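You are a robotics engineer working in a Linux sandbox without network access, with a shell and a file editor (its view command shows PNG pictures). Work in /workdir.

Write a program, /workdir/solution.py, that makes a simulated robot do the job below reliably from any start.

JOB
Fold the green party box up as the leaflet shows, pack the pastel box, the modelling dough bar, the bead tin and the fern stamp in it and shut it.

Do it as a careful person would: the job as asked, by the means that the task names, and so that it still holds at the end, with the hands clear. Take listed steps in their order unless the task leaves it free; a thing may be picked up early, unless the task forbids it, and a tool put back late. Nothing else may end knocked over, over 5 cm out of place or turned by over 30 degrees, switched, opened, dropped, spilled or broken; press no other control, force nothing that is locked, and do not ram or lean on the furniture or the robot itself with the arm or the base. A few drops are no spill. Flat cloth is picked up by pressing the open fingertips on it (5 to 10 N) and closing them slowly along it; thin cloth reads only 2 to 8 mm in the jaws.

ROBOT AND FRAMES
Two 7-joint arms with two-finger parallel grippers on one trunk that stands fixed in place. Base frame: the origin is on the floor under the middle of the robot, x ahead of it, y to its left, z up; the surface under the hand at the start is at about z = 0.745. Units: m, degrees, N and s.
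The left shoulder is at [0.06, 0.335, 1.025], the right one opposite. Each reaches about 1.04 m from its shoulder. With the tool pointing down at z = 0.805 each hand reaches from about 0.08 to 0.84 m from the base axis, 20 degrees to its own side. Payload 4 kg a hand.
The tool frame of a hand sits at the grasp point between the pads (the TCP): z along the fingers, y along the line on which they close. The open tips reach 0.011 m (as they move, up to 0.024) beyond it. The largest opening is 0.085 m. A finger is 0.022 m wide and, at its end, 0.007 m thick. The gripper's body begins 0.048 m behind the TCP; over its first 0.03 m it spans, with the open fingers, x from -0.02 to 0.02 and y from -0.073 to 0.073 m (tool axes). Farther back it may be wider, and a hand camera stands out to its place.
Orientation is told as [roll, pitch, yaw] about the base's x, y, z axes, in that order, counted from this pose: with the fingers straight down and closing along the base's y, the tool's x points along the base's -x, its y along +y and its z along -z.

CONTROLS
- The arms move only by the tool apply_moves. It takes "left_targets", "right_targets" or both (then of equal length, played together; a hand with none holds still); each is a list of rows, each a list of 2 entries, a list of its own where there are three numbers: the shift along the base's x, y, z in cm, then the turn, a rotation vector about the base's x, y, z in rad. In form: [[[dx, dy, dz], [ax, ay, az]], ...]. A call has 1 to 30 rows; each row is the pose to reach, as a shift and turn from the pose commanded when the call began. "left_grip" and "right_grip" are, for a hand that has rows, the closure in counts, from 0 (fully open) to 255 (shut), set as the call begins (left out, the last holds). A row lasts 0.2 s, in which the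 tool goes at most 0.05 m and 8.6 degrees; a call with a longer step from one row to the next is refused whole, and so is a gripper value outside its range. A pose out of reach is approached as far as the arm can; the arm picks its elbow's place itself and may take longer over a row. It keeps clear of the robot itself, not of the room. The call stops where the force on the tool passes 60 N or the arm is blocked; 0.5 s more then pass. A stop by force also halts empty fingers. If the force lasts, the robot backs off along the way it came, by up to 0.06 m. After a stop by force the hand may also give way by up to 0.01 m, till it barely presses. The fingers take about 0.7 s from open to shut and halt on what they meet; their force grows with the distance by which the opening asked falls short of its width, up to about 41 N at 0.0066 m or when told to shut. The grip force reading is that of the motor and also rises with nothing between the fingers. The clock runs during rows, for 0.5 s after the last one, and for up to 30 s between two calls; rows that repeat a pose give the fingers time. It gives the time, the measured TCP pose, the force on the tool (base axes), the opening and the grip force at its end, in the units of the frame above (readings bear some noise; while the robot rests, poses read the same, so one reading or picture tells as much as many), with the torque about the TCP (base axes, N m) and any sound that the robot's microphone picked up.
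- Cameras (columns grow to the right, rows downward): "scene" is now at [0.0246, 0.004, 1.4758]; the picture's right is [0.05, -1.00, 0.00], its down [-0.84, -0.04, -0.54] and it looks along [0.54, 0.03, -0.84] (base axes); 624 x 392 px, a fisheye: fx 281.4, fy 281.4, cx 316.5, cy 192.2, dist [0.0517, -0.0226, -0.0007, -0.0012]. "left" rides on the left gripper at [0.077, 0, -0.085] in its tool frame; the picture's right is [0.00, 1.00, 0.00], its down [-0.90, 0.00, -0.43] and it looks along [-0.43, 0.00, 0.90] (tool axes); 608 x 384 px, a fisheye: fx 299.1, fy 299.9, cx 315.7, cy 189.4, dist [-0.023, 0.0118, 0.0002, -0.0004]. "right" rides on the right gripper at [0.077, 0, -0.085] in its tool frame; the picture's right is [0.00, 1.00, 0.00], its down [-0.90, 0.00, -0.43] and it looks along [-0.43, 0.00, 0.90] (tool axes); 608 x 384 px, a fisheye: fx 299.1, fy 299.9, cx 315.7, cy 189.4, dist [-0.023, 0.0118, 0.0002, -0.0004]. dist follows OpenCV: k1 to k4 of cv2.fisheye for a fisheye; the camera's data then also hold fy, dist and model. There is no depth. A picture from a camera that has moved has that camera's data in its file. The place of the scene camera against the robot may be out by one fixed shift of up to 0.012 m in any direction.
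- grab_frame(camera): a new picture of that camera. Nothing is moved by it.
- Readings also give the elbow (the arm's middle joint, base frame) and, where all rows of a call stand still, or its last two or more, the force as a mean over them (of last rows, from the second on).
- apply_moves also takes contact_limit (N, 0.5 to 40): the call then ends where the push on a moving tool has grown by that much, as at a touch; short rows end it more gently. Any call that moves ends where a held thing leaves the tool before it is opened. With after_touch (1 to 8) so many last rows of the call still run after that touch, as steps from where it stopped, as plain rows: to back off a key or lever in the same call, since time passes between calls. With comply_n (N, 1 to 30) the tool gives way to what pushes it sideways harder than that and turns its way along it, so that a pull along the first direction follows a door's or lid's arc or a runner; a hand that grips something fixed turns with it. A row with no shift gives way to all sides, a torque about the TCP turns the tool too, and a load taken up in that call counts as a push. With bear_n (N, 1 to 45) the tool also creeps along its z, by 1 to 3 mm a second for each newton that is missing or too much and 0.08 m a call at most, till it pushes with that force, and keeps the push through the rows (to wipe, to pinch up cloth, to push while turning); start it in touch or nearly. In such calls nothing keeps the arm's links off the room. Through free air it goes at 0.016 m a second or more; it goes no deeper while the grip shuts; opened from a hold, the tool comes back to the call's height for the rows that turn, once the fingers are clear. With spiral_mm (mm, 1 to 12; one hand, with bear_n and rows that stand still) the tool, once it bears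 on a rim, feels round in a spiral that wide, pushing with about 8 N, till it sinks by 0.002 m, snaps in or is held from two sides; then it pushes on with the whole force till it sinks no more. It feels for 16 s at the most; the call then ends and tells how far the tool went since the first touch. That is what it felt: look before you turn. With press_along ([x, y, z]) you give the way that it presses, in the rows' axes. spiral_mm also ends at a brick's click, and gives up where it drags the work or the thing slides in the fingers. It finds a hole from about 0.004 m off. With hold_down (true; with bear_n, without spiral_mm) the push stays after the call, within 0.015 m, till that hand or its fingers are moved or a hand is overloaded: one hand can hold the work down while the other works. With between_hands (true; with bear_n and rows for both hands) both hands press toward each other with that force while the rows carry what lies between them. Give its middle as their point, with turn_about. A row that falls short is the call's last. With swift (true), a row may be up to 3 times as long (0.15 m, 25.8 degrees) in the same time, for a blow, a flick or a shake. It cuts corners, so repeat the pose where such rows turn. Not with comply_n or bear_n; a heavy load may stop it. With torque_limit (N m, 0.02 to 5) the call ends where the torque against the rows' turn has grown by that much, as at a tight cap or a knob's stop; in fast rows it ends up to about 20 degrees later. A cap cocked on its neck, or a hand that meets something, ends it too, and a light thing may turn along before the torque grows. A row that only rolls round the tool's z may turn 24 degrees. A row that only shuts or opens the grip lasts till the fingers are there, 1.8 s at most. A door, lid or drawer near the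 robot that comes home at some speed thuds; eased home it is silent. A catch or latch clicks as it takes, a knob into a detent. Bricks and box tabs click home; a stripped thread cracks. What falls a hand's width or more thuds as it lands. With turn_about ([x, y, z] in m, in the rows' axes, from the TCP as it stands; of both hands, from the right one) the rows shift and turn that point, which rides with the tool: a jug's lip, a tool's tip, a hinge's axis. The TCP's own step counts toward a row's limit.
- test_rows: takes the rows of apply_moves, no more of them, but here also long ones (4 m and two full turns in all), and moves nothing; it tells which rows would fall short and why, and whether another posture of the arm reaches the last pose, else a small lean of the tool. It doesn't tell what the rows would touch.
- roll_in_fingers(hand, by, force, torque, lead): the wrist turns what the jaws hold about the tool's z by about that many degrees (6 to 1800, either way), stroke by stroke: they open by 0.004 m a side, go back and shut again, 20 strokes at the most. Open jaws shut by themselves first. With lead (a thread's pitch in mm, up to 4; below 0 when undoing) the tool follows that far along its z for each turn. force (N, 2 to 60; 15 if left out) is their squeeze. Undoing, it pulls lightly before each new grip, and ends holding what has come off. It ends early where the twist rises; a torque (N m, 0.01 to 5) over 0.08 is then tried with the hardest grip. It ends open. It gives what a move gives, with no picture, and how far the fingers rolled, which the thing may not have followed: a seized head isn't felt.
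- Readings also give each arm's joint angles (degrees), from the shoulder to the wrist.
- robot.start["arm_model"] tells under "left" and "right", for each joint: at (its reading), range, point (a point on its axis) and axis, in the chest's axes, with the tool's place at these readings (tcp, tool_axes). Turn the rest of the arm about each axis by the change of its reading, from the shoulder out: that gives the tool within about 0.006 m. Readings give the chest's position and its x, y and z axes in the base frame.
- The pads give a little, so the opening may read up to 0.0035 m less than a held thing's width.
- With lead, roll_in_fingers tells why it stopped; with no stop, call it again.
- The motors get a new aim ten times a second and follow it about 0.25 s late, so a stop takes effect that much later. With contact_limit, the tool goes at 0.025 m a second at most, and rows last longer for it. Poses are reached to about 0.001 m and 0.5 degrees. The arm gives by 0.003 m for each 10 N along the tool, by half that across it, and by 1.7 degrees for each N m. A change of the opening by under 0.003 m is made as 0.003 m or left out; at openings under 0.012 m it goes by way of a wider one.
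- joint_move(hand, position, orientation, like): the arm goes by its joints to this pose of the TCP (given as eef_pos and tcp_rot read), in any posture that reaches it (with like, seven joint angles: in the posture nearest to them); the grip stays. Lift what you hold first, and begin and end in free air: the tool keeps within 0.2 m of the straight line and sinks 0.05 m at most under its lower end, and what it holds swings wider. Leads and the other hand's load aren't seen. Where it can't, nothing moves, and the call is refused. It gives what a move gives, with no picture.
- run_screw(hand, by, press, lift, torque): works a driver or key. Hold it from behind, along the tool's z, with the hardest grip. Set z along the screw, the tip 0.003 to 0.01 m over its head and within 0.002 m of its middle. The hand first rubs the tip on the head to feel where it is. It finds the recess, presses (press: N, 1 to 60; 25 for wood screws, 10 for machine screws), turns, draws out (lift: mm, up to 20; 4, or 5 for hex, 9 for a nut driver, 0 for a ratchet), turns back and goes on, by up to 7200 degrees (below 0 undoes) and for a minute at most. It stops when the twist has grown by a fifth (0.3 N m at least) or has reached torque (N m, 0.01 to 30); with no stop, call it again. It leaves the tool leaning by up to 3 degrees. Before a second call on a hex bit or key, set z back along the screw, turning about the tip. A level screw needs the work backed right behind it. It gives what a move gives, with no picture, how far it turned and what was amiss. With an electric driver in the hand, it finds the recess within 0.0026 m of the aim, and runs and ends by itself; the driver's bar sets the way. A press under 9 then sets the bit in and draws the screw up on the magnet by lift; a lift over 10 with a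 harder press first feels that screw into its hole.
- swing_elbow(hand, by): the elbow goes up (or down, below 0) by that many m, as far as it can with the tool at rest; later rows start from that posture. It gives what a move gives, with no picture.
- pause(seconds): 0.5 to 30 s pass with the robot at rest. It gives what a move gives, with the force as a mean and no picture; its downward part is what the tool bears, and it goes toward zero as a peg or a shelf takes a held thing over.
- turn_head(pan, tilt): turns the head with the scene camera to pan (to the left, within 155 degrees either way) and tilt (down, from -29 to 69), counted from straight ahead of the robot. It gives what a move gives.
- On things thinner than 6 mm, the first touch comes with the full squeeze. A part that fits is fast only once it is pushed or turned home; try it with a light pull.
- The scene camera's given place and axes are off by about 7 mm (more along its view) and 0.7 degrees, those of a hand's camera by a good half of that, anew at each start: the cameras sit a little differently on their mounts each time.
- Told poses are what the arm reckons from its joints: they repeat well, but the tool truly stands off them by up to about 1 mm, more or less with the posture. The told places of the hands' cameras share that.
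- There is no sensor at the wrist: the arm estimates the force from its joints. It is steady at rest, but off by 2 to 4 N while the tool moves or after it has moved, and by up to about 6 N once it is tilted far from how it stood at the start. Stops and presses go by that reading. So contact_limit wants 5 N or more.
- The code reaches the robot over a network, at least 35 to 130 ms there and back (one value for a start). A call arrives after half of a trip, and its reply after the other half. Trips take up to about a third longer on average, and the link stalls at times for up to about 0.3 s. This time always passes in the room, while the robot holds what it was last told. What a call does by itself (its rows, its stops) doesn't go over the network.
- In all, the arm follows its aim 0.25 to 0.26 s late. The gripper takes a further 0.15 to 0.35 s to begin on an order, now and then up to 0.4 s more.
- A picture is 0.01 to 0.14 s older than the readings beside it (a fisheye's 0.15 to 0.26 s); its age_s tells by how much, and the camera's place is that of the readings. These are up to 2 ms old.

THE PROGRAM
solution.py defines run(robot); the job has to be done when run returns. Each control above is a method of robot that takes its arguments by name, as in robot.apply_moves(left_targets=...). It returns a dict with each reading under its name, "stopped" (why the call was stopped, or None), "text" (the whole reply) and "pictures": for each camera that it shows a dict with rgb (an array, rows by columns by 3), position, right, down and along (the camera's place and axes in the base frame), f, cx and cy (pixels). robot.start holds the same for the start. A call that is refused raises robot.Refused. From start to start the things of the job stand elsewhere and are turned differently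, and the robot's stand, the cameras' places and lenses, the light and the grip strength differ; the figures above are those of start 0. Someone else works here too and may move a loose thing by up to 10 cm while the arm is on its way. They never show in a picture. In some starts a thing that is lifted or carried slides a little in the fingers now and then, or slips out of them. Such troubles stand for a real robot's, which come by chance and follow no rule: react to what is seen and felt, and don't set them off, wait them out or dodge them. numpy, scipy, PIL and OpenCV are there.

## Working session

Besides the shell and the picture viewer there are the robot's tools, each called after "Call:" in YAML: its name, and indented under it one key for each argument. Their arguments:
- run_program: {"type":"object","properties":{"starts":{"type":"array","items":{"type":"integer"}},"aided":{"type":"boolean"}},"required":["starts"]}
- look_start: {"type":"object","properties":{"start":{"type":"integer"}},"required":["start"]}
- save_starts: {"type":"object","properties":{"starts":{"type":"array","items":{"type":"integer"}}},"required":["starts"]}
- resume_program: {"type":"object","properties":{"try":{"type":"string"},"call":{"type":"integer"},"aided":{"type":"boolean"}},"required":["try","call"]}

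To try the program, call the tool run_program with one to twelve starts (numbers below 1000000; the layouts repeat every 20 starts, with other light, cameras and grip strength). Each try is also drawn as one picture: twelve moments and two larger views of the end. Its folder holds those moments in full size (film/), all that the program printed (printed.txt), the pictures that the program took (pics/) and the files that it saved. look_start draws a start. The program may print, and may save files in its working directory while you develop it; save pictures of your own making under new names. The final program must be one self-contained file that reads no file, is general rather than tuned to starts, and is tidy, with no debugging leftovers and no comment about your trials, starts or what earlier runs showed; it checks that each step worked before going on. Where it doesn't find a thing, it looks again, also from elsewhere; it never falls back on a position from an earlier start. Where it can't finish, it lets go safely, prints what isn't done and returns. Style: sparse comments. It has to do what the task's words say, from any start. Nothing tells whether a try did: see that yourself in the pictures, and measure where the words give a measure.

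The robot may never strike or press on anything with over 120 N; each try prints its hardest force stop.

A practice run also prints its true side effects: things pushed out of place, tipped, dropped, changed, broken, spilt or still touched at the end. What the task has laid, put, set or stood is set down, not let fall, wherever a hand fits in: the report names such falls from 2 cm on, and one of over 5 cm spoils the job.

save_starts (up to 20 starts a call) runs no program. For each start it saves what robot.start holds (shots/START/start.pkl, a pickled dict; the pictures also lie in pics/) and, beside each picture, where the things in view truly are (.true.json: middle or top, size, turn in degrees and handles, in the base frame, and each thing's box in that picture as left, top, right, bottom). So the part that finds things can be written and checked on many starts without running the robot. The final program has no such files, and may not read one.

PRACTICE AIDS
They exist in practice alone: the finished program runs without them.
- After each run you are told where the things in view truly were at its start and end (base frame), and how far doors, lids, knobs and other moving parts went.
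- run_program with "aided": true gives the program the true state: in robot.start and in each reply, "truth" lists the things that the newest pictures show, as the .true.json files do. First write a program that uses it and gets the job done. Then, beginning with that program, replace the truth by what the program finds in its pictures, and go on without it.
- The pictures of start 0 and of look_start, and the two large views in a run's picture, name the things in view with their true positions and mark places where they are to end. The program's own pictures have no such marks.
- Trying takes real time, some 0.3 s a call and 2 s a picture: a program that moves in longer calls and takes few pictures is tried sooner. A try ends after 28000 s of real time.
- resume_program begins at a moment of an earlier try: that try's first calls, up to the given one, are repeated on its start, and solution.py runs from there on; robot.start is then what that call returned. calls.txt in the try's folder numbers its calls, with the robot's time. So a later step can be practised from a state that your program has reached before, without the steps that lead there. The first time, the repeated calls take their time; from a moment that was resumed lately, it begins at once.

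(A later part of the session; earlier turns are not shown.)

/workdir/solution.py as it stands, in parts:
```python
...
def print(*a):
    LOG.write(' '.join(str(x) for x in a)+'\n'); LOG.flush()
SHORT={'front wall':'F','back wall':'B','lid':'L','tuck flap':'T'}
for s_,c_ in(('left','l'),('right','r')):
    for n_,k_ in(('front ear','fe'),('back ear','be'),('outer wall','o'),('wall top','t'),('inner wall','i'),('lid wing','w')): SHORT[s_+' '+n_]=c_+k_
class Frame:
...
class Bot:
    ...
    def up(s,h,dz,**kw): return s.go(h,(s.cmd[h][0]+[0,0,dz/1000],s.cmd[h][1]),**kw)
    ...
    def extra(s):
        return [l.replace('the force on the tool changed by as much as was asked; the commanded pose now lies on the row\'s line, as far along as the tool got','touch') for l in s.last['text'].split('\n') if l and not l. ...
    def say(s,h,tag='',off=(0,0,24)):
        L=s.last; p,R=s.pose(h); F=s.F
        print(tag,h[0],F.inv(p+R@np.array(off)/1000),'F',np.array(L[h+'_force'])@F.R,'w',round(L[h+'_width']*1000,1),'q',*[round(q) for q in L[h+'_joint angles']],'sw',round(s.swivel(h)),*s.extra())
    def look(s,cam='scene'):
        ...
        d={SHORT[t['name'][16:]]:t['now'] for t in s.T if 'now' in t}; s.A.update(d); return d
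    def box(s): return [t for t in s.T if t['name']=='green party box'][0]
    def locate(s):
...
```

View /workdir/pics/a.png

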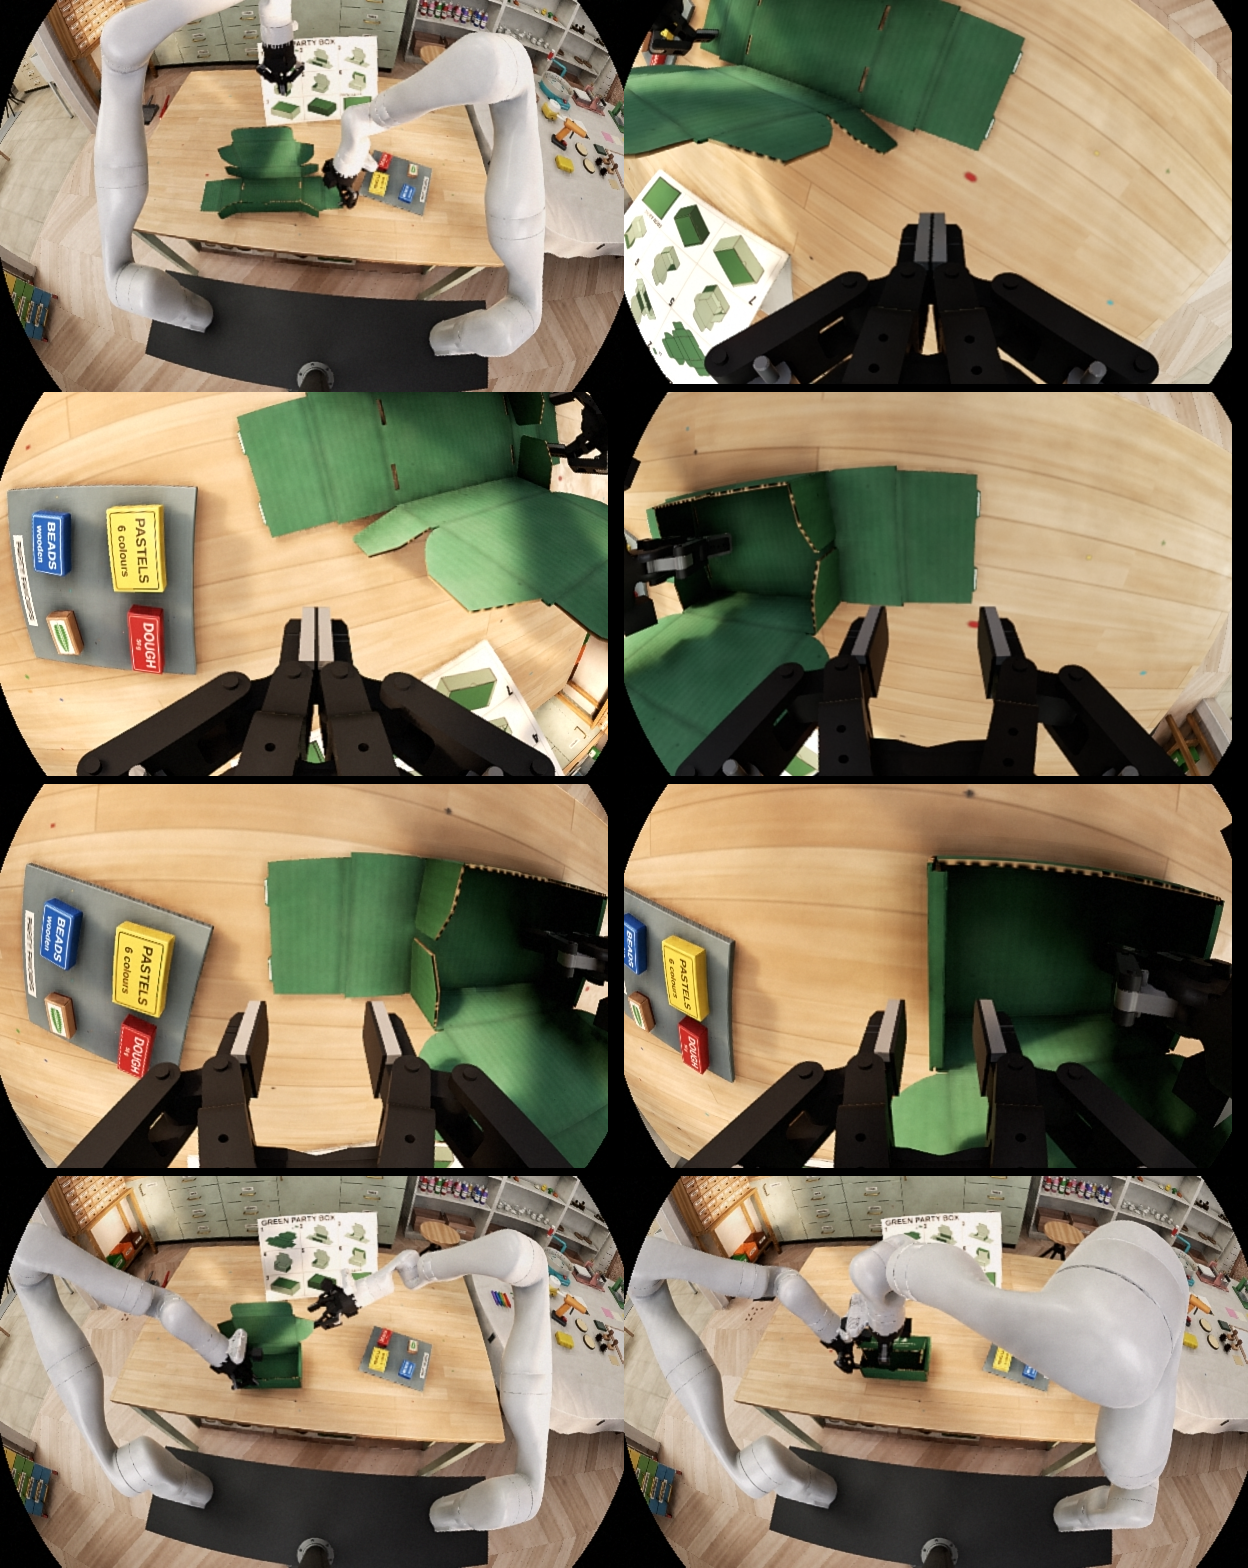

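```bash
cd /workdir && cat > dev/p1_geom.py <<'E'
"""Folds the green party box from its flat blank, packs the four favours in it and shuts it.

Lengths are in mm, angles in degrees and heights count from the table top. The box frame has its
origin in the middle of the base panel, u toward the right wall and v toward the lid.
"""
import cv2
import numpy as np
from scipy.spatial.transform import Rotation as Rot

TABLE = 745.0
DOWN = np.diag([-1.0, 1.0, -1.0])
FRONT, BACK = -90, 90
SIDE = {'left': -1, 'right': 1}
OTHER = {'left': 'right', 'right': 'left'}
HALF = 1.5  # half the card's thickness


class Trouble(Exception):
    """A step did not work out."""


def sin(deg):
    return np.sin(np.radians(deg))


def cos(deg):
    return np.cos(np.radians(deg))


def wrap(deg, period=360):
    return (deg + period / 2) % period - period / 2


def rot(vector):
    return Rot.from_rotvec(np.radians(vector)).as_matrix()


def rotvec(matrix):
    return np.degrees(Rot.from_matrix(matrix).as_rotvec())


def tool(camera, lean_u=0, lean_v=0):
    """Fingers down, the hand camera at that bearing from +u, the wrist leaning toward +u and +v."""
    return rot([-lean_v, lean_u, 0]) @ rot([0, 0, camera + 180]) @ DOWN


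def tip_length(width):
    """How far the fingertips reach past the TCP at this opening."""
    return float(np.interp(width, [0, 20, 42, 64, 85], [24, 23.8, 22, 17.8, 11]))


class Frame:
    """A frame that lies on the table."""

    def __init__(self, x, y, yaw):
        self.x, self.y, self.yaw = x, y, yaw
        self.origin, self.axes = np.array([x, y, 0.0]), rot([0, 0, yaw])

    def world(self, points):
        return np.asarray(points, float) @ self.axes.T + self.origin

    def local(self, points):
        return (np.asarray(points, float) - self.origin) @ self.axes

    def pose(self, point, turn, part=(0, 0, 24)):
        """The TCP pose that puts `part` of the hand (tool axes) at `point`."""
        turn = self.axes @ turn
        return self.world(point) - turn @ np.array(part, float), turn


WORLD = Frame(0, 0, 0)


def make_panels():
    """name -> (parent, point on the hinge, hinge axis, outline), as laid out in the flat blank."""
    def both(half):
        return half + [(-u, v) for u, v in half[::-1]]

    notch = [(11 * cos(a), -119.5 + 11 * sin(a)) for a in (72, 36, 0)]
    panels = {
        'base': (None, None, None, both([(98.3, -61.5), (98.3, 61.5)])),
        'front': ('base', (0, -61.5), (-1, 0), both(notch + [(95, -119.5), (95, -61.5)])),
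        'back': ('base', (0, 61.5), (1, 0), both([(95, 61.5), (95, 120.5)])),
        'lid': ('back', (0, 120.5), (1, 0), both([(87.3, 120.5), (87.3, 240.5)])),
        'flap': ('lid', (0, 240.5), (1, 0), both([(82, 240.5), (82, 275), (77, 287), (65, 292)])),
    }
    ear = [(95, 64), (152, 64), (152, 101), (128, 115), (95, 117)]
    wing = [(87.3, 122), (100, 126), (112, 136), (125, 154), (136, 175), (136, 214), (87.3, 231)]
    for side, k in SIDE.items():
        for name, parent, outline in (
                ('back ear', 'back', ear),
                ('front ear', 'front', [(u, -v) for u, v in ear]),
                ('wall', 'base', [(98.3, -61.5), (157.5, -61.5), (157.5, 61.5), (98.3, 61.5)]),
                ('top', side + ' wall', [(157.5, -58), (164.7, -58), (164.7, 58), (157.5, 58)]),
                ('inner', side + ' top', [(164.7, -58), (220.5, -55), (220.5, 55), (164.7, 58)]),
                ('wing', 'lid', wing)):
            panels[f'{side} {name}'] = (parent, (k * outline[0][0], 0), (0, -k), [(k * u, v) for u, v in outline])
    return panels


PANELS = make_panels()


def panel_frames(state):
    """name -> (rotation, shift) from the flat blank to the world, for a pose and crease angles."""
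    frames = {'base': (rot([0, 0, state['yaw']]), np.array([state['x'], state['y'], HALF]))}
    for name, (parent, point, axis, _) in PANELS.items():
        if parent:
            turn, shift = frames[parent]
            fold, point = rot(np.array([*axis, 0]) * state[name]), np.array([*point, 0.0])
            frames[name] = (turn @ fold, turn @ (point - fold @ point) + shift)
    return frames
E
cat > dev/p3_arms.py <<'E'


def posture(hand, pose, swivel):
    """Joint angles for a TCP pose with the elbow swung outward by `swivel`, and the wrist's distance."""
    (point, turn), k = pose, -SIDE[hand]
    upper, fore = 420.8, 314.4
    line = point - 309.5 * turn[:, 2] - [60, 335 * k, 1025 - TABLE]
    distance = np.linalg.norm(line)
    line, n = line / distance, np.clip(distance, upper - fore + 1, upper + fore - 0.1)
    out = np.cross([0, 0, k], line)
    out /= np.linalg.norm(out)
    elbow = np.cross(line, out) * k * cos(swivel) + out * sin(swivel)
    c = (upper ** 2 + n ** 2 - fore ** 2) / (2 * upper * n)
    y, z = np.cross(elbow, line), line * c + elbow * np.sqrt(1 - c * c)
    arm = np.column_stack([np.cross(y, z), y, z])
    bend = np.degrees(np.arccos((n ** 2 - upper ** 2 - fore ** 2) / (2 * upper * fore)))
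    wrist = (arm @ rot([0, bend, 0])).T @ turn @ np.diag([-1, -1, 1])
    q1, q2, q3 = Rot.from_matrix(arm).as_euler('ZYZ', degrees=True)
    q5, q6, q7 = Rot.from_matrix(wrist).as_euler('ZYZ', degrees=True)
    return np.array([-k * q1, q2, k * q3, bend, k * q5, q6, k * q7]), distance


class Arms:
    """Moves the hands to absolute poses (point, rotation)."""

    def __init__(self, robot):
        self.robot, self.reply = robot, robot.start
        self.aim = {hand: self.pose(hand) for hand in SIDE}

    def pose(self, hand):
        turn = Rot.from_euler('xyz', self.reply[hand + '_tcp_rot'], degrees=True).as_matrix()
        return np.array(self.reply[hand + '_eef_pos']) * 1000 - [0, 0, TABLE], turn @ DOWN

    def force(self, hand):
        return np.array(self.reply[hand + '_force'])

    def width(self, hand):
        return self.reply[hand + '_width'] * 1000

    def wait(self, seconds):
        self.reply = self.robot.pause(seconds=seconds)

    def rows(self, hand, way, step):
        rows, (p0, r0) = [], self.aim[hand]
        for p1, r1 in way:
            turn = rotvec(r1 @ r0.T)
            n = int(np.ceil(max(1, np.linalg.norm(p1 - p0) / step, np.linalg.norm(turn) / 8)))
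            rows += [(p0 + (p1 - p0) * i / n, rot(turn * i / n) @ r0) for i in range(1, n + 1)]
            p0, r0 = p1, r1
        return rows

    def go(self, hand, *way, step=40, width=None, **options):
        """Follows the poses at `step` mm a row. Returns whether the hand got to the last one."""
        rows = self.rows(hand, way, step)
        if width is not None:
            options[hand + '_grip'] = int(round(255 * (1 - width / 85)))
        while rows:
            now, rows = rows[:20], rows[20:]
            p0, r0 = self.aim[hand]
            targets = [[((p - p0) / 10).tolist(), np.radians(rotvec(r @ r0.T)).tolist()] for p, r in now]
            self.reply = self.robot.apply_moves(**{hand + '_targets': targets}, **options)
            stopped, (p, r) = self.reply['stopped'] or '', self.pose(hand)
            if 'left the tool' in stopped:
                self.aim[hand] = p, r
                passed = int(np.argmin([np.linalg.norm(q - p) for q, _ in now]))
                rows = self.rows(hand, now[passed:] + rows, step)
                continue
            load = np.linalg.norm(self.force(hand))
            short = np.linalg.norm(p - now[-1][0]) > 5 + 0.9 * load
            if stopped or short or np.linalg.norm(rotvec(r @ now[-1][1].T)) > 3 + 0.1 * load:
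                self.aim[hand] = p, r
                return False
            self.aim[hand] = now[-1]
        return True

    def move(self, hand, *way, **options):
        if not self.go(hand, *way, **options):
            raise Trouble(f'the {hand} hand was held up on its way')

    def grip(self, hand, width):
        self.go(hand, self.aim[hand], self.aim[hand], width=width)

    def raised(self, hand, by):
        return self.aim[hand][0] + [0, 0, by], self.aim[hand][1]

    def let_up(self, hand, by):
        """Takes a pressing hand off the work, straight up."""
        self.go(hand, self.raised(hand, 25), step=6)
        self.aim[hand] = self.pose(hand)
        self.move(hand, self.raised(hand, by))

    def jump(self, hand, pose, swivel=40):
        """Goes to a pose in free air by the joints, which also sets the elbow."""
        angles = Rot.from_matrix(pose[1] @ DOWN).as_euler('xyz', degrees=True)
        self.reply = self.robot.joint_move(hand=hand, position=((pose[0] + [0, 0, TABLE]) / 1000).tolist(),
                                           orientation=angles.tolist(), like=posture(hand, pose, swivel)[0].tolist())
        self.aim[hand] = self.pose(hand)
        self.move(hand, pose)

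    def swing(self, hand, pose, swivel=40, **options):
        """Goes straight to a pose, rolling the way round that keeps the last joint off its stop."""
        (p0, r0), (p1, r1) = self.aim[hand], pose
        axis = np.cross(r0[:, 2], r1[:, 2])
        tilt = axis / (np.linalg.norm(axis) + 1e-9) * np.degrees(np.arccos(np.clip(r0[:, 2] @ r1[:, 2], -1, 1)))
        roll = rotvec((rot(tilt) @ r0).T @ r1)[2]
        for roll in (roll, roll - np.copysign(360, roll)):
            n = int(np.ceil(max(1, np.linalg.norm(p1 - p0) / 40, (abs(roll) + np.linalg.norm(tilt)) / 8)))
            way = [(p0 + (p1 - p0) * t, rot(tilt * t) @ r0 @ rot([0, 0, roll * t])) for t in np.arange(1, n + 1) / n]
            last = [self.reply[hand + '_joint angles'][6]] + [posture(hand, p, swivel)[0][6] for p in way]
            if np.abs(np.diff(last)).max() < 180:
                break
        self.move(hand, *way, step=41, **options)

    def park(self, hand):
        self.go(hand, self.raised(hand, max(0, 300 - self.aim[hand][0][2])))
        self.jump(hand, WORLD.pose((290, -SIDE[hand] * 620, 300), tool(-SIDE[hand] * 20)))
E
cat > dev/p2_vision.py <<'E'


class View:
    """One picture with its camera. The camera's mounting error is part of the state."""

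    def __init__(self, camera, picture):
        self.camera, self.lens = camera, picture
        self.rgb = np.asarray(picture['rgb'], np.float32)
        self.origin = np.array(picture['position']) * 1000 - [0, 0, TABLE]
        self.axes = np.array([picture[key] for key in ('right', 'down', 'along')])
        r, g, b = np.moveaxis(cv2.GaussianBlur(self.rgb, (0, 0), 0.7), -1, 0)
        card = ((g - r) > 0.07 * (g + r) + 3) & ((g - b) > 0.04 * (g + b) + 2)
        other = (np.maximum(r, b) > 60) & (r > 0.97 * g) & (r > 1.12 * b)
        self.evidence = card.astype(np.float32) - other

    def placed(self, state):
        error = np.array([state[self.camera, i] for i in range(6)])
        return self.origin + error[3:] @ self.axes, rot(error[:3]) @ self.axes

    def project(self, points, state):
        origin, axes = self.placed(state)
        x, y, z = np.moveaxis((points - origin) @ axes.T, -1, 0)
        r = np.hypot(x, y) + 1e-9
        angle = np.arctan2(r, z)
        angle = angle * np.polyval([*self.lens['dist'][::-1], 1], np.minimum(angle, 1.4) ** 2)
        return np.stack([self.lens['cx'] + self.lens['f'] * angle * x / r,
                         self.lens['cy'] + self.lens['fy'] * angle * y / r], -1)

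    def sample(self, image, pixels):
        pixels = pixels.astype(np.float32)
        return cv2.remap(image, pixels[..., 0], pixels[..., 1], cv2.INTER_LINEAR)


CELL = 4
MAP_X, MAP_Y = np.meshgrid(np.arange(120, 1000, CELL), np.arange(-700, 800, CELL), indexing='ij')
MAP = np.stack([MAP_X, MAP_Y, 0 * MAP_X], -1).astype(float)


def new_state():
    state = {name: 0.0 for name in ('x', 'y', 'yaw', *PANELS)}
    state.update({(camera, i): 0.0 for camera in ('scene', *SIDE) for i in range(6)})
    return state


def search(view, state, yaws):
    """The box's pose from anywhere on the table, by matching its shape in a view from above."""
    seen = view.sample(view.evidence, view.project(MAP + [0, 0, 2 * HALF], state))
    eye, reach, best = view.placed(state)[0], 110, (-np.inf, None)
    for yaw in yaws:
        shape = np.zeros((2 * reach + 1,) * 2, np.uint8)
        for name, (turn, shift) in panel_frames({**state, 'yaw': yaw}).items():
            corners = np.array([(u, v, 0) for u, v in PANELS[name][3]]) @ turn.T + shift
            cast = eye + (corners - eye) * (eye[2] / (eye[2] - corners[:, 2:]))
            cells = (cast[:, :2] - [state['x'], state['y']]) / CELL + reach
            cv2.fillPoly(shape, [np.round(cells[:, ::-1]).astype(np.int32)], 1)
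        rim = cv2.dilate(shape, np.ones((11, 11), np.uint8)) - shape
        score = cv2.filter2D(seen, -1, shape - rim.astype(np.float32), borderType=cv2.BORDER_CONSTANT)
        i, j = np.unravel_index(score.argmax(), score.shape)
        match = score[i, j] / (shape.sum() + rim.sum())
        if match > best[0]:
            best = match, {'x': float(MAP_X[i, j]), 'y': float(MAP_Y[i, j]), 'yaw': float(yaw)}
    return best
E
cat > dev/shim.py <<'E'


import inspect, builtins, pickle, traceback
np.set_printoptions(precision=1, suppress=True, linewidth=220)
_LOG=open('log.txt','w')
def log(*a): _LOG.write(' '.join(str(x) for x in a)+'\n'); _LOG.flush()
_SHORT={'front wall':'F','back wall':'B','lid':'L','tuck flap':'T'}
for s_,c_ in(('left','l'),('right','r')):
    for n_,k_ in(('front ear','fe'),('back ear','be'),('outer wall','o'),('wall top','t'),('inner wall','i'),('lid wing','w')): _SHORT[s_+' '+n_]=c_+k_
class _Rob:
    def __init__(s,r): s._r=r; s.start=r.start; s.Refused=r.Refused; s.n=0; s.T=r.start.get('truth',[]); s.A={}; s.shown={}; s.tp=None
    def __getattr__(s,k):
        f=getattr(s._r,k)
        def g(**kw):
            r=f(**kw); s.n+=1
            if r.get('truth'): s.T=r['truth']; s.digest()
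            return r
        return g
    def digest(s):
        s.A.update({_SHORT[t['name'][16:]]:t['now'] for t in s.T if 'now' in t and t['name'][16:] in _SHORT})
        b=[t for t in s.T if t['name']=='green party box']
        if b:
            t=b[0]; yaw=t['yaw']; ax=[np.degrees(np.arctan2(p['axis'][1],p['axis'][0])) for p in s.T if p['name'].endswith(('front wall','back wall','outer wall'))]
            yaw+=np.mean([(a-yaw+45)%90-45 for a in ax]+[0]); s.tp=(t['centre'][0]*1000,t['centre'][1]*1000,yaw,t['tilt'])
    def changes(s):
        d={k:round(v) for k,v in s.A.items() if abs(v-s.shown.get(k,0))>2}; s.shown.update({k:s.A[k] for k in d})
        return ' '.join(f'{k}={v}' for k,v in sorted(d.items()))
_R=None; _J=None
def _where():
    return '>'.join(f.function for f in inspect.stack()[2:][::-1] if f.function not in('run','_run','work','<module>','main','move','go','_go','attempt','<lambda>','swing','let_up','raised') and f.filename==_where.__code__.co_filename)
def _off():
    if _R.tp is None or _J is None or not hasattr(_J,'box'): return ''
    d=_J.box.local([*_R.tp[:2],0]); return f'd({d[0]:.0f},{d[1]:.0f},{wrap(_R.tp[2]-_J.box.yaw):.1f})'+(f' TILT{_R.tp[3]}' if _R.tp[3] else '')
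def _swivel(a,h):
    p,R=a.pose(h); k=-SIDE[h]; sh=np.array([60,335*k,280]); d=p-309.5*R[:,2]-sh; n=np.linalg.norm(d); d/=n
    out=np.cross([0,0,k],d); out/=np.linalg.norm(out); up=np.cross(d,out)*k; e=np.array(a.reply[h+'_elbow'])*1000-[0,0,TABLE]-sh
    return np.degrees(np.arctan2(e@out,e@up)),n
_go0=Arms.go; _POSES=[]
def _go(s,h,*way,**kw):
    ok=_go0(s,h,*way,**kw); p,R=s.pose(h); F=_J.box if _J is not None and hasattr(_J,'box') else WORLD; w=s.width(h)
    ex=[l[:150] for l in s.reply['text'].split('\n') if l and not l.startswith(('left','right','chest','head','clock'))]
    q=s.reply[h+'_joint angles']; sw,n=_swivel(s,h); t=F.local(p+R[:,2]*tip_length(w)); f=s.force(h)@F.axes
    warn=abs(q[6])>165 or q[3]>140 or n>722 or abs(q[5])>110 or abs(q[5])<15 or not ok
    _POSES.append((_where(),h,[(F.local(a),F.axes.T@b) for a,b in way],kw.get('width')))
    log(_R.n,_where(),h[0].upper(),'(%.0f %.0f %.0f) F(%.0f %.0f %.0f) w%.0f'%(*t,*f,w),_off(),_R.changes(),('sw%.0f n%.0f q%s'%(sw,n,[round(x) for x in q])) if warn or sw<0 else '','' if ok else '!!FAIL',*ex)
    return ok
Arms.go=_go
_run=run
def run(robot):
    global _R
    _R=_Rob(robot); _R.digest()
    try: (DEV if 'DEV' in globals() else _run)(_R)
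    except Exception: log(traceback.format_exc()); raise
    finally: pickle.dump(_POSES,open('poses.pkl','wb'))
E
cat > B <<'E'
#!/bin/bash
# ./B [extra.py] builds a logging version; ./B final builds the clean one
cd /workdir
if [ "$1" = final ]; then cat dev/p[0-9]_*.py > solution.py; else cat dev/p[0-9]_*.py dev/shim.py $1 > solution.py; fi
python3 -c "import ast;ast.parse(open('solution.py').read())" && wc -l solution.py
E
chmod +x B
cat > dev/p9_run.py <<'E'


def run(robot):
    pass
E
cat > dev/x_survey.py <<'E'
def DEV(robot):
    a=Arms(robot); st=new_state()
    for h in SIDE: a.park(h)
    robot.turn_head(pan=6,tilt=58); a.wait(.5)
    grab=lambda c:View(c,robot.grab_frame(camera=c)['pictures'][c])
    v=grab('scene'); m,p=search(v,st,range(-180,180,4)); log(m,p,robot.tp); st.update(p)
    F=Frame(**p); c=F.world((0,60,0))
    for az,z,d in((90,270,70),(0,210,60),(-100,250,50)):
        q=c+[d*cos(az),d*sin(az),z]; q[0]=min(q[0],580)
        a.swing('left',WORLD.pose(q,tool(az)),width=85); a.wait(.5); grab('left'); log(robot.tp)
    a.park('left')
    for az,z,d in((-90,270,70),(0,230,60),(170,250,50)):
        q=c+[d*cos(az),d*sin(az),z]; q[0]=min(q[0],520); q[1]=min(q[1],150)
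        a.swing('right',WORLD.pose(q,tool(az)),width=85); a.wait(.5); grab('right'); log(robot.tp)
    a.swing('right',WORLD.pose((450,-180,200),tool(180))); a.wait(.5); grab('right')
    log([t for t in robot.T if 'box ' not in t['name']])
E
./B dev/x_survey.py
cat > dev/t_search.py <<'E'
import pickle,json,time
exec(open('dev/p1_geom.py').read()+open('dev/p2_vision.py').read())
L=json.load(open('dev/layouts.json'))
for n in range(20):
    S=pickle.load(open(f'shots/{n}/start.pkl','rb')); t=time.time()
    m,p=search(View('scene',S['pictures']['scene']),new_state(),range(-180,180,4)); T=L[str(n)]['green party box']
    print(n,round(m,2),p['x']-T[0][0]*1000,p['y']-T[0][1]*1000,p['yaw']-T[1],round(time.time()-t,2))
E
python3 dev/t_search.py
```

```text
364 solution.py
0 0.92 -5.0 -9.0 0.0 0.56
1 0.89 11.0 18.0 -1.0 0.53
2 0.91 -2.0 -18.0 2.0 0.52
3 0.93 18.0 -8.0 -2.0 0.51
4 0.94 -4.0 25.0 -1.0 0.51
5 0.85 -1.0 1.0 -1.0 0.5
6 0.89 3.0 8.0 -1.0 0.49
7 0.85 10.0 -5.0 0.0 0.5
8 0.92 -17.0 -20.0 1.0 0.51
9 0.89 8.0 -9.0 -1.0 0.53
10 0.91 10.0 -11.0 -1.0 0.53
11 0.93 11.0 -2.0 0.0 0.52
12 0.92 11.0 3.0 -1.0 0.52
13 0.93 0.0 14.0 0.0 0.52
14 0.93 3.0 16.0 1.0 0.51
15 0.91 6.0 7.0 -1.0 0.51
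16 0.92 7.0 -8.0 0.0 0.51
17 0.92 8.0 15.0 1.0 0.52
18 0.94 10.0 -7.0 -1.0 0.51
19 0.92 19.0 0.0 0.0 0.51
```

Call:
run_program:
  starts: [1,4,5,6,12,15]
  aided: true

```text
start 1: the program ran to its end; ended at 63 s after 34 calls; force stops 0; side effects: none; picture: runs/048_start1/film.png
truly, at the start (base frame, m): green party box middle [0.525, 0.122, 0.746], turned -31.0 degrees; pastel box middle [0.519, -0.328, 0.762], turned -174.0 degrees; green party box inside top [0.527, 0.125, 0.748], turned -31.0 degrees; modelling dough bar middle [0.43, -0.336, 0.763], turned 179.0 degrees; bead tin middle [0.517, -0.235, 0.762], turned 178.0 degrees; fern stamp middle [0.424, -0.24, 0.763], turned -171.0 degrees; green party box front wall middle [0.479, 0.044, 0.746], turned to 0.0 degrees (shut 90.0, open 0.0); green party box left front ear middle [0.374, 0.108, 0.746], turned to -0.0 degrees (shut 90.0, open 0.0); green party box left outer wall middle [0.415, 0.188, 0.746], turned to 0.0 degrees (shut 90.0, open 0.0); green party box left wall top middle [0.387, 0.204, 0.746], turned to 0.0 degrees (shut 90.0, open 0.0); green party box left inner wall middle [0.359, 0.221, 0.746], turned to 0.0 degrees (shut 90.0, open 0.0); green party box back wall middle [0.572, 0.2, 0.746], turned to -0.0 degrees (shut 90.0, open 0.0); party favours board middle [0.474, -0.275, 0.749], turned -177.0 degrees; green party box left back ear middle [0.466, 0.262, 0.746], turned to 0.0 degrees (shut 90.0, open 0.0); green party box right front ear middle [0.584, -0.018, 0.746], turned to -0.0 degrees (shut 90.0, open 0.0); green party box right outer wall middle [0.635, 0.056, 0.746], turned to 0.0 degrees (shut 90.0, open 0.0)
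truly, at the end (base frame, m): green party box middle [0.525, 0.122, 0.746], turned -31.0 degrees; pastel box middle [0.519, -0.328, 0.762], turned -174.0 degrees; green party box inside top [0.527, 0.125, 0.748], turned -31.0 degrees; modelling dough bar middle [0.43, -0.336, 0.763], turned 179.0 degrees; bead tin middle [0.517, -0.235, 0.762], turned 178.0 degrees; fern stamp middle [0.424, -0.24, 0.763], turned -171.0 degrees; party favours board middle [0.474, -0.275, 0.749], turned -177.0 degrees; green party box right front ear middle [0.584, -0.018, 0.746], turned to -0.0 degrees (shut 90.0, open 0.0); green party box front wall middle [0.479, 0.044, 0.746], turned to 0.0 degrees (shut 90.0, open 0.0); green party box left front ear middle [0.374, 0.108, 0.746], turned to -0.0 degrees (shut 90.0, open 0.0); green party box right outer wall middle [0.635, 0.056, 0.746], turned to 0.0 degrees (shut 90.0, open 0.0); green party box right wall top middle [0.663, 0.039, 0.746], turned to 0.0 degrees (shut 90.0, open 0.0); green party box right inner wall middle [0.691, 0.023, 0.746], turned to 0.0 degrees (shut 90.0, open 0.0); green party box left outer wall middle [0.415, 0.188, 0.746], turned to 0.0 degrees (shut 90.0, open 0.0); green party box right back ear middle [0.676, 0.136, 0.746], turned to 0.0 degrees (shut 90.0, open 0.0); green party box left wall top middle [0.387, 0.204, 0.746], turned to 0.0 degrees (shut 90.0, open 0.0)
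truly, parts that move: green party box front wall turns from 90 (shut) to 0 (open) degrees: 0 at the start, 0 to 0 on the way, 0 at the end; green party box left front ear turns from 90 (shut) to 0 (open) degrees: -0 at the start, -0 to -0 on the way, -0 at the end; green party box left outer wall turns from 90 (shut) to 0 (open) degrees: 0 at the start, 0 to 0 on the way, 0 at the end; green party box left wall top turns from 90 (shut) to 0 (open) degrees: 0 at the start, 0 to 0 on the way, 0 at the end; green party box left inner wall turns from 90 (shut) to 0 (open) degrees: 0 at the start, 0 to 0 on the way, 0 at the end; green party box back wall turns from 90 (shut) to 0 (open) degrees: -0 at the start, -0 to -0 on the way, -0 at the end; green party box left back ear turns from 90 (shut) to 0 (open) degrees: 0 at the start, 0 to 0 on the way, 0 at the end; green party box right front ear turns from 90 (shut) to 0 (open) degrees: -0 at the start, -0 to -0 on the way, -0 at the end

start 4: the program ran to its end; ended at 61 s after 34 calls; force stops 0; side effects: none; picture: runs/048_start4/film.png
truly, at the start (base frame, m): green party box middle [0.412, 0.331, 0.746], turned -67.0 degrees; pastel box middle [0.579, -0.038, 0.762], turned -141.0 degrees; green party box inside top [0.415, 0.333, 0.748], turned -67.0 degrees; modelling dough bar middle [0.508, -0.093, 0.763], turned -148.0 degrees; bead tin middle [0.527, 0.039, 0.762], turned -149.0 degrees; fern stamp middle [0.452, -0.015, 0.763], turned -138.0 degrees; party favours board middle [0.513, -0.018, 0.749], turned -144.0 degrees; green party box back wall middle [0.496, 0.366, 0.746], turned to -0.0 degrees (shut 90.0, open 0.0); green party box lid middle [0.578, 0.4, 0.746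], turned to 0.0 degrees (shut 90.0, open 0.0); green party box left back ear middle [0.448, 0.478, 0.746], turned to 0.0 degrees (shut 90.0, open 0.0); green party box left lid wing middle [0.538, 0.501, 0.746], turned to 0.0 degrees (shut 90.0, open 0.0); green party box left outer wall middle [0.363, 0.449, 0.746], turned to 0.0 degrees (shut 90.0, open 0.0); green party box right back ear middle [0.541, 0.252, 0.746], turned to 0.0 degrees (shut 90.0, open 0.0); green party box right lid wing middle [0.621, 0.3, 0.746], turned to 0.0 degrees (shut 90.0, open 0.0); green party box left wall top middle [0.35, 0.48, 0.746], turned to 0.0 degrees (shut 90.0, open 0.0); green party box right inner wall middle [0.486, 0.153, 0.746], turned to 0.0 degrees (shut 90.0, open 0.0)
truly, at the end (base frame, m): green party box middle [0.412, 0.331, 0.746], turned -67.0 degrees; pastel box middle [0.579, -0.038, 0.762], turned -141.0 degrees; green party box inside top [0.415, 0.333, 0.748], turned -67.0 degrees; modelling dough bar middle [0.508, -0.093, 0.763], turned -148.0 degrees; bead tin middle [0.527, 0.039, 0.762], turned -149.0 degrees; fern stamp middle [0.452, -0.015, 0.763], turned -138.0 degrees; party favours board middle [0.513, -0.018, 0.749], turned -144.0 degrees; green party box left inner wall middle [0.338, 0.509, 0.746], turned to 0.0 degrees (shut 90.0, open 0.0); green party box left wall top middle [0.35, 0.48, 0.746], turned to 0.0 degrees (shut 90.0, open 0.0); green party box left outer wall middle [0.363, 0.449, 0.746], turned to 0.0 degrees (shut 90.0, open 0.0); green party box left front ear middle [0.282, 0.41, 0.746], turned to -0.0 degrees (shut 90.0, open 0.0); green party box left back ear middle [0.448, 0.478, 0.746], turned to 0.0 degrees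 (shut 90.0, open 0.0); green party box right inner wall middle [0.486, 0.153, 0.746], turned to 0.0 degrees (shut 90.0, open 0.0); green party box left lid wing middle [0.538, 0.501, 0.746], turned to 0.0 degrees (shut 90.0, open 0.0); green party box right wall top middle [0.473, 0.182, 0.746], turned to 0.0 degrees (shut 90.0, open 0.0); green party box right front ear middle [0.376, 0.184, 0.746], turned to -0.0 degrees (shut 90.0, open 0.0)
truly, parts that move: green party box back wall turns from 90 (shut) to 0 (open) degrees: -0 at the start, -0 to -0 on the way, -0 at the end; green party box lid turns from 90 (shut) to 0 (open) degrees: 0 at the start, 0 to 0 on the way, 0 at the end; green party box left back ear turns from 90 (shut) to 0 (open) degrees: 0 at the start, 0 to 0 on the way, 0 at the end; green party box left lid wing turns from 90 (shut) to 0 (open) degrees: 0 at the start, 0 to 0 on the way, 0 at the end; green party box left outer wall turns from 90 (shut) to 0 (open) degrees: 0 at the start, 0 to 0 on the way, 0 at the end; green party box right back ear turns from 90 (shut) to 0 (open) degrees: 0 at the start, 0 to 0 on the way, 0 at the end; green party box right lid wing turns from 90 (shut) to 0 (open) degrees: 0 at the start, 0 to 0 on the way, 0 at the end; green party box left wall top turns from 90 (shut) to 0 (open) degrees: 0 at the start, 0 to 0 on the way, 0 at the end

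start 5: the program ran to its end; ended at 65 s after 35 calls; force stops 0; side effects: none; picture: runs/048_start5/film.png
truly, at the start (base frame, m): green party box middle [0.573, 0.339, 0.746], turned -87.0 degrees; pastel box middle [0.65, -0.081, 0.762], turned -51.0 degrees; green party box inside top [0.577, 0.339, 0.748], turned -87.0 degrees; modelling dough bar middle [0.705, -0.153, 0.763], turned -58.0 degrees; bead tin middle [0.573, -0.133, 0.762], turned -59.0 degrees; fern stamp middle [0.627, -0.209, 0.763], turned -48.0 degrees; green party box right front ear middle [0.49, 0.212, 0.746], turned to -0.0 degrees (shut 90.0, open 0.0); green party box front wall middle [0.482, 0.334, 0.746], turned to 0.0 degrees (shut 90.0, open 0.0); green party box right wall top middle [0.581, 0.179, 0.746], turned to 0.0 degrees (shut 90.0, open 0.0); green party box right outer wall middle [0.58, 0.211, 0.746], turned to 0.0 degrees (shut 90.0, open 0.0); green party box right inner wall middle [0.583, 0.146, 0.746], turned to 0.0 degrees (shut 90.0, open 0.0); green party box right back ear middle [0.669, 0.222, 0.746], turned to 0.0 degrees (shut 90.0, open 0.0); green party box left front ear middle [0.477, 0.457, 0.746], turned to -0.0 degrees (shut 90.0, open 0.0); green party box back wall middle [0.664, 0.344, 0.746], turned to -0.0 degrees (shut 90.0, open 0.0)
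truly, at the end (base frame, m): green party box middle [0.573, 0.339, 0.746], turned -87.0 degrees; pastel box middle [0.65, -0.081, 0.762], turned -51.0 degrees; green party box inside top [0.577, 0.339, 0.748], turned -87.0 degrees; modelling dough bar middle [0.705, -0.153, 0.763], turned -58.0 degrees; bead tin middle [0.573, -0.133, 0.762], turned -59.0 degrees; fern stamp middle [0.627, -0.209, 0.763], turned -48.0 degrees; party favours board middle [0.63, -0.148, 0.749], turned -54.0 degrees; green party box left front ear middle [0.477, 0.457, 0.746], turned to -0.0 degrees (shut 90.0, open 0.0); green party box right inner wall middle [0.583, 0.146, 0.746], turned to 0.0 degrees (shut 90.0, open 0.0); green party box left inner wall middle [0.562, 0.532, 0.746], turned to 0.0 degrees (shut 90.0, open 0.0); green party box left wall top middle [0.564, 0.5, 0.746], turned to 0.0 degrees (shut 90.0, open 0.0); green party box right wall top middle [0.581, 0.179, 0.746], turned to 0.0 degrees (shut 90.0, open 0.0)
truly, parts that move: green party box right front ear turns from 90 (shut) to 0 (open) degrees: -0 at the start, -0 to -0 on the way, -0 at the end; green party box front wall turns from 90 (shut) to 0 (open) degrees: 0 at the start, 0 to 0 on the way, 0 at the end; green party box right wall top turns from 90 (shut) to 0 (open) degrees: 0 at the start, 0 to 0 on the way, 0 at the end; green party box right outer wall turns from 90 (shut) to 0 (open) degrees: 0 at the start, 0 to 0 on the way, 0 at the end; green party box right inner wall turns from 90 (shut) to 0 (open) degrees: 0 at the start, 0 to 0 on the way, 0 at the end; green party box right back ear turns from 90 (shut) to 0 (open) degrees: 0 at the start, 0 to 0 on the way, 0 at the end; green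 party box left front ear turns from 90 (shut) to 0 (open) degrees: -0 at the start, -0 to -0 on the way, -0 at the end; green party box back wall turns from 90 (shut) to 0 (open) degrees: -0 at the start, -0 to -0 on the way, -0 at the end

start 6: the program ran to its end; ended at 70 s after 35 calls; force stops 0; side effects: none; picture: runs/048_start6/film.png
truly, at the start (base frame, m): green party box middle [0.497, 0.204, 0.746], turned -79.0 degrees; pastel box middle [0.651, -0.175, 0.762], turned -146.0 degrees; green party box inside top [0.501, 0.205, 0.748], turned -79.0 degrees; modelling dough bar middle [0.576, -0.223, 0.763], turned -153.0 degrees; bead tin middle [0.607, -0.093, 0.762], turned -154.0 degrees; fern stamp middle [0.527, -0.141, 0.763], turned -143.0 degrees; party favours board middle [0.587, -0.149, 0.749], turned -149.0 degrees; green party box back wall middle [0.586, 0.222, 0.746], turned to -0.0 degrees (shut 90.0, open 0.0); green party box front wall middle [0.408, 0.186, 0.746], turned to 0.0 degrees (shut 90.0, open 0.0); green party box right outer wall middle [0.522, 0.078, 0.746], turned to 0.0 degrees (shut 90.0, open 0.0); green party box left outer wall middle [0.472, 0.329, 0.746], turned to 0.0 degrees (shut 90.0, open 0.0); green party box right back ear middle [0.609, 0.101, 0.746], turned to 0.0 degrees (shut 90.0, open 0.0); green party box right front ear middle [0.433, 0.066, 0.746], turned to -0.0 degrees (shut 90.0, open 0.0); green party box left back ear middle [0.561, 0.341, 0.746], turned to 0.0 degrees (shut 90.0, open 0.0); green party box right wall top middle [0.528, 0.046, 0.746], turned to 0.0 degrees (shut 90.0, open 0.0); green party box left front ear middle [0.385, 0.306, 0.746],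 turned to -0.0 degrees (shut 90.0, open 0.0)
truly, at the end (base frame, m): green party box middle [0.497, 0.204, 0.746], turned -79.0 degrees; pastel box middle [0.651, -0.175, 0.762], turned -146.0 degrees; green party box inside top [0.501, 0.205, 0.748], turned -79.0 degrees; modelling dough bar middle [0.576, -0.223, 0.763], turned -153.0 degrees; bead tin middle [0.607, -0.093, 0.762], turned -154.0 degrees; fern stamp middle [0.527, -0.141, 0.763], turned -143.0 degrees; party favours board middle [0.587, -0.149, 0.749], turned -149.0 degrees; green party box right inner wall middle [0.535, 0.014, 0.746], turned to 0.0 degrees (shut 90.0, open 0.0); green party box right wall top middle [0.528, 0.046, 0.746], turned to 0.0 degrees (shut 90.0, open 0.0); green party box right front ear middle [0.433, 0.066, 0.746], turned to -0.0 degrees (shut 90.0, open 0.0); green party box right outer wall middle [0.522, 0.078, 0.746], turned to 0.0 degrees (shut 90.0, open 0.0); green party box right back ear middle [0.609, 0.101, 0.746], turned to 0.0 degrees (shut 90.0, open 0.0); green party box left inner wall middle [0.459, 0.393, 0.746], turned to 0.0 degrees (shut 90.0, open 0.0); green party box front wall middle [0.408, 0.186, 0.746], turned to 0.0 degrees (shut 90.0, open 0.0); green party box left wall top middle [0.465, 0.361, 0.746], turned to 0.0 degrees (shut 90.0, open 0.0)
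truly, parts that move: green party box back wall turns from 90 (shut) to 0 (open) degrees: -0 at the start, -0 to -0 on the way, -0 at the end; green party box front wall turns from 90 (shut) to 0 (open) degrees: 0 at the start, 0 to 0 on the way, 0 at the end; green party box right outer wall turns from 90 (shut) to 0 (open) degrees: 0 at the start, 0 to 0 on the way, 0 at the end; green party box left outer wall turns from 90 (shut) to 0 (open) degrees: 0 at the start, 0 to 0 on the way, 0 at the end; green party box right back ear turns from 90 (shut) to 0 (open) degrees: 0 at the start, 0 to 0 on the way, 0 at the end; green party box right front ear turns from 90 (shut) to 0 (open) degrees: -0 at the start, -0 to -0 on the way, -0 at the end; green party box left back ear turns from 90 (shut) to 0 (open) degrees: 0 at the start, 0 to 0 on the way, 0 at the end; green party box right wall top turns from 90 (shut) to 0 (open) degrees: 0 at the start, 0 to 0 on the way, 0 at the end

start 12: the program ran to its end; ended at 61 s after 34 calls; force stops 0; side effects: none; picture: runs/048_start12/film.png
truly, at the start (base frame, m): green party box middle [0.413, 0.293, 0.746], turned 1.0 degrees; pastel box middle [0.531, -0.136, 0.762], turned -169.0 degrees; green party box inside top [0.413, 0.297, 0.748], turned 1.0 degrees; modelling dough bar middle [0.442, -0.153, 0.763], turned -176.0 degrees; bead tin middle [0.52, -0.044, 0.762], turned -177.0 degrees; fern stamp middle [0.428, -0.058, 0.763], turned -166.0 degrees; green party box right wall top middle [0.574, 0.295, 0.746], turned to 0.0 degrees (shut 90.0, open 0.0); green party box right back ear middle [0.534, 0.384, 0.746], turned to 0.0 degrees (shut 90.0, open 0.0); green party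 box right outer wall middle [0.541, 0.295, 0.746], turned to 0.0 degrees (shut 90.0, open 0.0); green party box right inner wall middle [0.606, 0.296, 0.746], turned to 0.0 degrees (shut 90.0, open 0.0); party favours board middle [0.481, -0.088, 0.749], turned -172.0 degrees; green party box right lid wing middle [0.519, 0.476, 0.746], turned to 0.0 degrees (shut 90.0, open 0.0); green party box right front ear middle [0.537, 0.205, 0.746], turned to -0.0 degrees (shut 90.0, open 0.0); green party box back wall middle [0.412, 0.384, 0.746], turned to -0.0 degrees (shut 90.0, open 0.0); party box leaflet middle [0.827, 0.334, 0.878], turned -86.0 degrees; green party box lid middle [0.41, 0.473, 0.746], turned to 0.0 degrees (shut 90.0, open 0.0)
truly, at the end (base frame, m): green party box middle [0.413, 0.293, 0.746], turned 1.0 degrees; pastel box middle [0.531, -0.136, 0.762], turned -169.0 degrees; green party box inside top [0.413, 0.297, 0.748], turned 1.0 degrees; modelling dough bar middle [0.442, -0.153, 0.763], turned -176.0 degrees; bead tin middle [0.52, -0.044, 0.762], turned -177.0 degrees; fern stamp middle [0.428, -0.058, 0.763], turned -166.0 degrees; party favours board middle [0.481, -0.088, 0.749], turned -172.0 degrees; green party box tuck flap middle [0.409, 0.559, 0.746], turned to -0.0 degrees (shut 90.0, open 0.0); green party box left lid wing middle [0.301, 0.473, 0.746], turned to 0.0 degrees (shut 90.0, open 0.0); green party box lid middle [0.41, 0.473, 0.746], turned to 0.0 degrees (shut 90.0, open 0.0); green party box left back ear middle [0.289, 0.38, 0.746], turned to 0.0 degrees (shut 90.0, open 0.0); green party box back wall middle [0.412, 0.384, 0.746], turned to -0.0 degrees (shut 90.0, open 0.0); green party box right lid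 wing middle [0.519, 0.476, 0.746], turned to 0.0 degrees (shut 90.0, open 0.0); green party box front wall middle [0.414, 0.202, 0.746], turned to 0.0 degrees (shut 90.0, open 0.0)
truly, parts that move: green party box right wall top turns from 90 (shut) to 0 (open) degrees: 0 at the start, 0 to 0 on the way, 0 at the end; green party box right back ear turns from 90 (shut) to 0 (open) degrees: 0 at the start, 0 to 0 on the way, 0 at the end; green party box right outer wall turns from 90 (shut) to 0 (open) degrees: 0 at the start, 0 to 0 on the way, 0 at the end; green party box right inner wall turns from 90 (shut) to 0 (open) degrees: 0 at the start, 0 to 0 on the way, 0 at the end; green party box right lid wing turns from 90 (shut) to 0 (open) degrees: 0 at the start, 0 to 0 on the way, 0 at the end; green party box right front ear turns from 90 (shut) to 0 (open) degrees: -0 at the start, -0 to -0 on the way, -0 at the end; green party box back wall turns from 90 (shut) to 0 (open) degrees: -0 at the start, -0 to -0 on the way, -0 at the end; green party box lid turns from 90 (shut) to 0 (open) degrees: 0 at the start, 0 to 0 on the way, 0 at the end

start 15: the program ran to its end; ended at 64 s after 34 calls; force stops 0; side effects: none; picture: runs/048_start15/film.png
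truly, at the start (base frame, m): green party box middle [0.41, 0.113, 0.746], turned -151.0 degrees; pastel box middle [0.534, -0.346, 0.762], turned -161.0 degrees; green party box inside top [0.412, 0.11, 0.748], turned -151.0 degrees; modelling dough bar middle [0.449, -0.374, 0.763], turned -168.0 degrees; bead tin middle [0.512, -0.256, 0.762], turned -169.0 degrees; fern stamp middle [0.422, -0.282, 0.763], turned -158.0 degrees; green party box back wall middle [0.454, 0.034, 0.746], turned to -0.0 degrees (shut 90.0, open 0.0); green party box left back ear middle [0.56, 0.095, 0.746], turned to 0.0 degrees (shut 90.0, open 0.0); green party box left outer wall middle [0.521, 0.176, 0.746], turned to 0.0 degrees (shut 90.0, open 0.0); party favours board middle [0.479, -0.305, 0.749], turned -164.0 degrees; green party box lid middle [0.498, -0.044, 0.746], turned to 0.0 degrees (shut 90.0, open 0.0); green party box front wall middle [0.365, 0.192, 0.746], turned to 0.0 degrees (shut 90.0, open 0.0); green party box left wall top middle [0.55, 0.192, 0.746], turned to 0.0 degrees (shut 90.0, open 0.0); green party box right back ear middle [0.347, -0.025, 0.746], turned to 0.0 degrees (shut 90.0, open 0.0); green party box right outer wall middle [0.298, 0.051, 0.746], turned to 0.0 degrees (shut 90.0, open 0.0); green party box left lid wing middle [0.594, 0.008, 0.746], turned to 0.0 degrees (shut 90.0, open 0.0)
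truly, at the end (base frame, m): green party box middle [0.41, 0.113, 0.746], turned -151.0 degrees; pastel box middle [0.534, -0.346, 0.762], turned -161.0 degrees; green party box inside top [0.412, 0.11, 0.748], turned -151.0 degrees; modelling dough bar middle [0.449, -0.374, 0.763], turned -168.0 degrees; bead tin middle [0.512, -0.256, 0.762], turned -169.0 degrees; fern stamp middle [0.422, -0.282, 0.763], turned -158.0 degrees; green party box right lid wing middle [0.404, -0.098, 0.746], turned to 0.0 degrees (shut 90.0, open 0.0); green party box tuck flap middle [0.54, -0.119, 0.746], turned to -0.0 degrees (shut 90.0, open 0.0); party favours board middle [0.479, -0.305, 0.749], turned -164.0 degrees; green party box lid middle [0.498, -0.044, 0.746], turned to 0.0 degrees (shut 90.0, open 0.0); green party box right back ear middle [0.347, -0.025, 0.746], turned to 0.0 degrees (shut 90.0, open 0.0); green party box back wall middle [0.454, 0.034, 0.746], turned to -0.0 degrees (shut 90.0, open 0.0); green party box left lid wing middle [0.594, 0.008, 0.746], turned to 0.0 degrees (shut 90.0, open 0.0); green party box right outer wall middle [0.298, 0.051, 0.746], turned to 0.0 degrees (shut 90.0, open 0.0); green party box right wall top middle [0.27, 0.034, 0.746], turned to 0.0 degrees (shut 90.0, open 0.0); green party box right inner wall middle [0.241, 0.019, 0.746], turned to 0.0 degrees (shut 90.0, open 0.0)
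truly, parts that move: green party box back wall turns from 90 (shut) to 0 (open) degrees: -0 at the start, -0 to -0 on the way, -0 at the end; green party box left back ear turns from 90 (shut) to 0 (open) degrees: 0 at the start, 0 to 0 on the way, 0 at the end; green party box left outer wall turns from 90 (shut) to 0 (open) degrees: 0 at the start, 0 to 0 on the way, 0 at the end; green party box lid turns from 90 (shut) to 0 (open) degrees: 0 at the start, 0 to 0 on the way, 0 at the end; green party box front wall turns from 90 (shut) to 0 (open) degrees: 0 at the start, 0 to 0 on the way, 0 at the end; green party box left wall top turns from 90 (shut) to 0 (open) degrees: 0 at the start, 0 to 0 on the way, 0 at the end; green party box right back ear turns from 90 (shut) to 0 (open) degrees: 0 at the start, 0 to 0 on the way, 0 at the end; green party box right outer wall turns from 90 (shut) to 0 (open) degrees: 0 at the start, 0 to 0 on the way, 0 at the end
```

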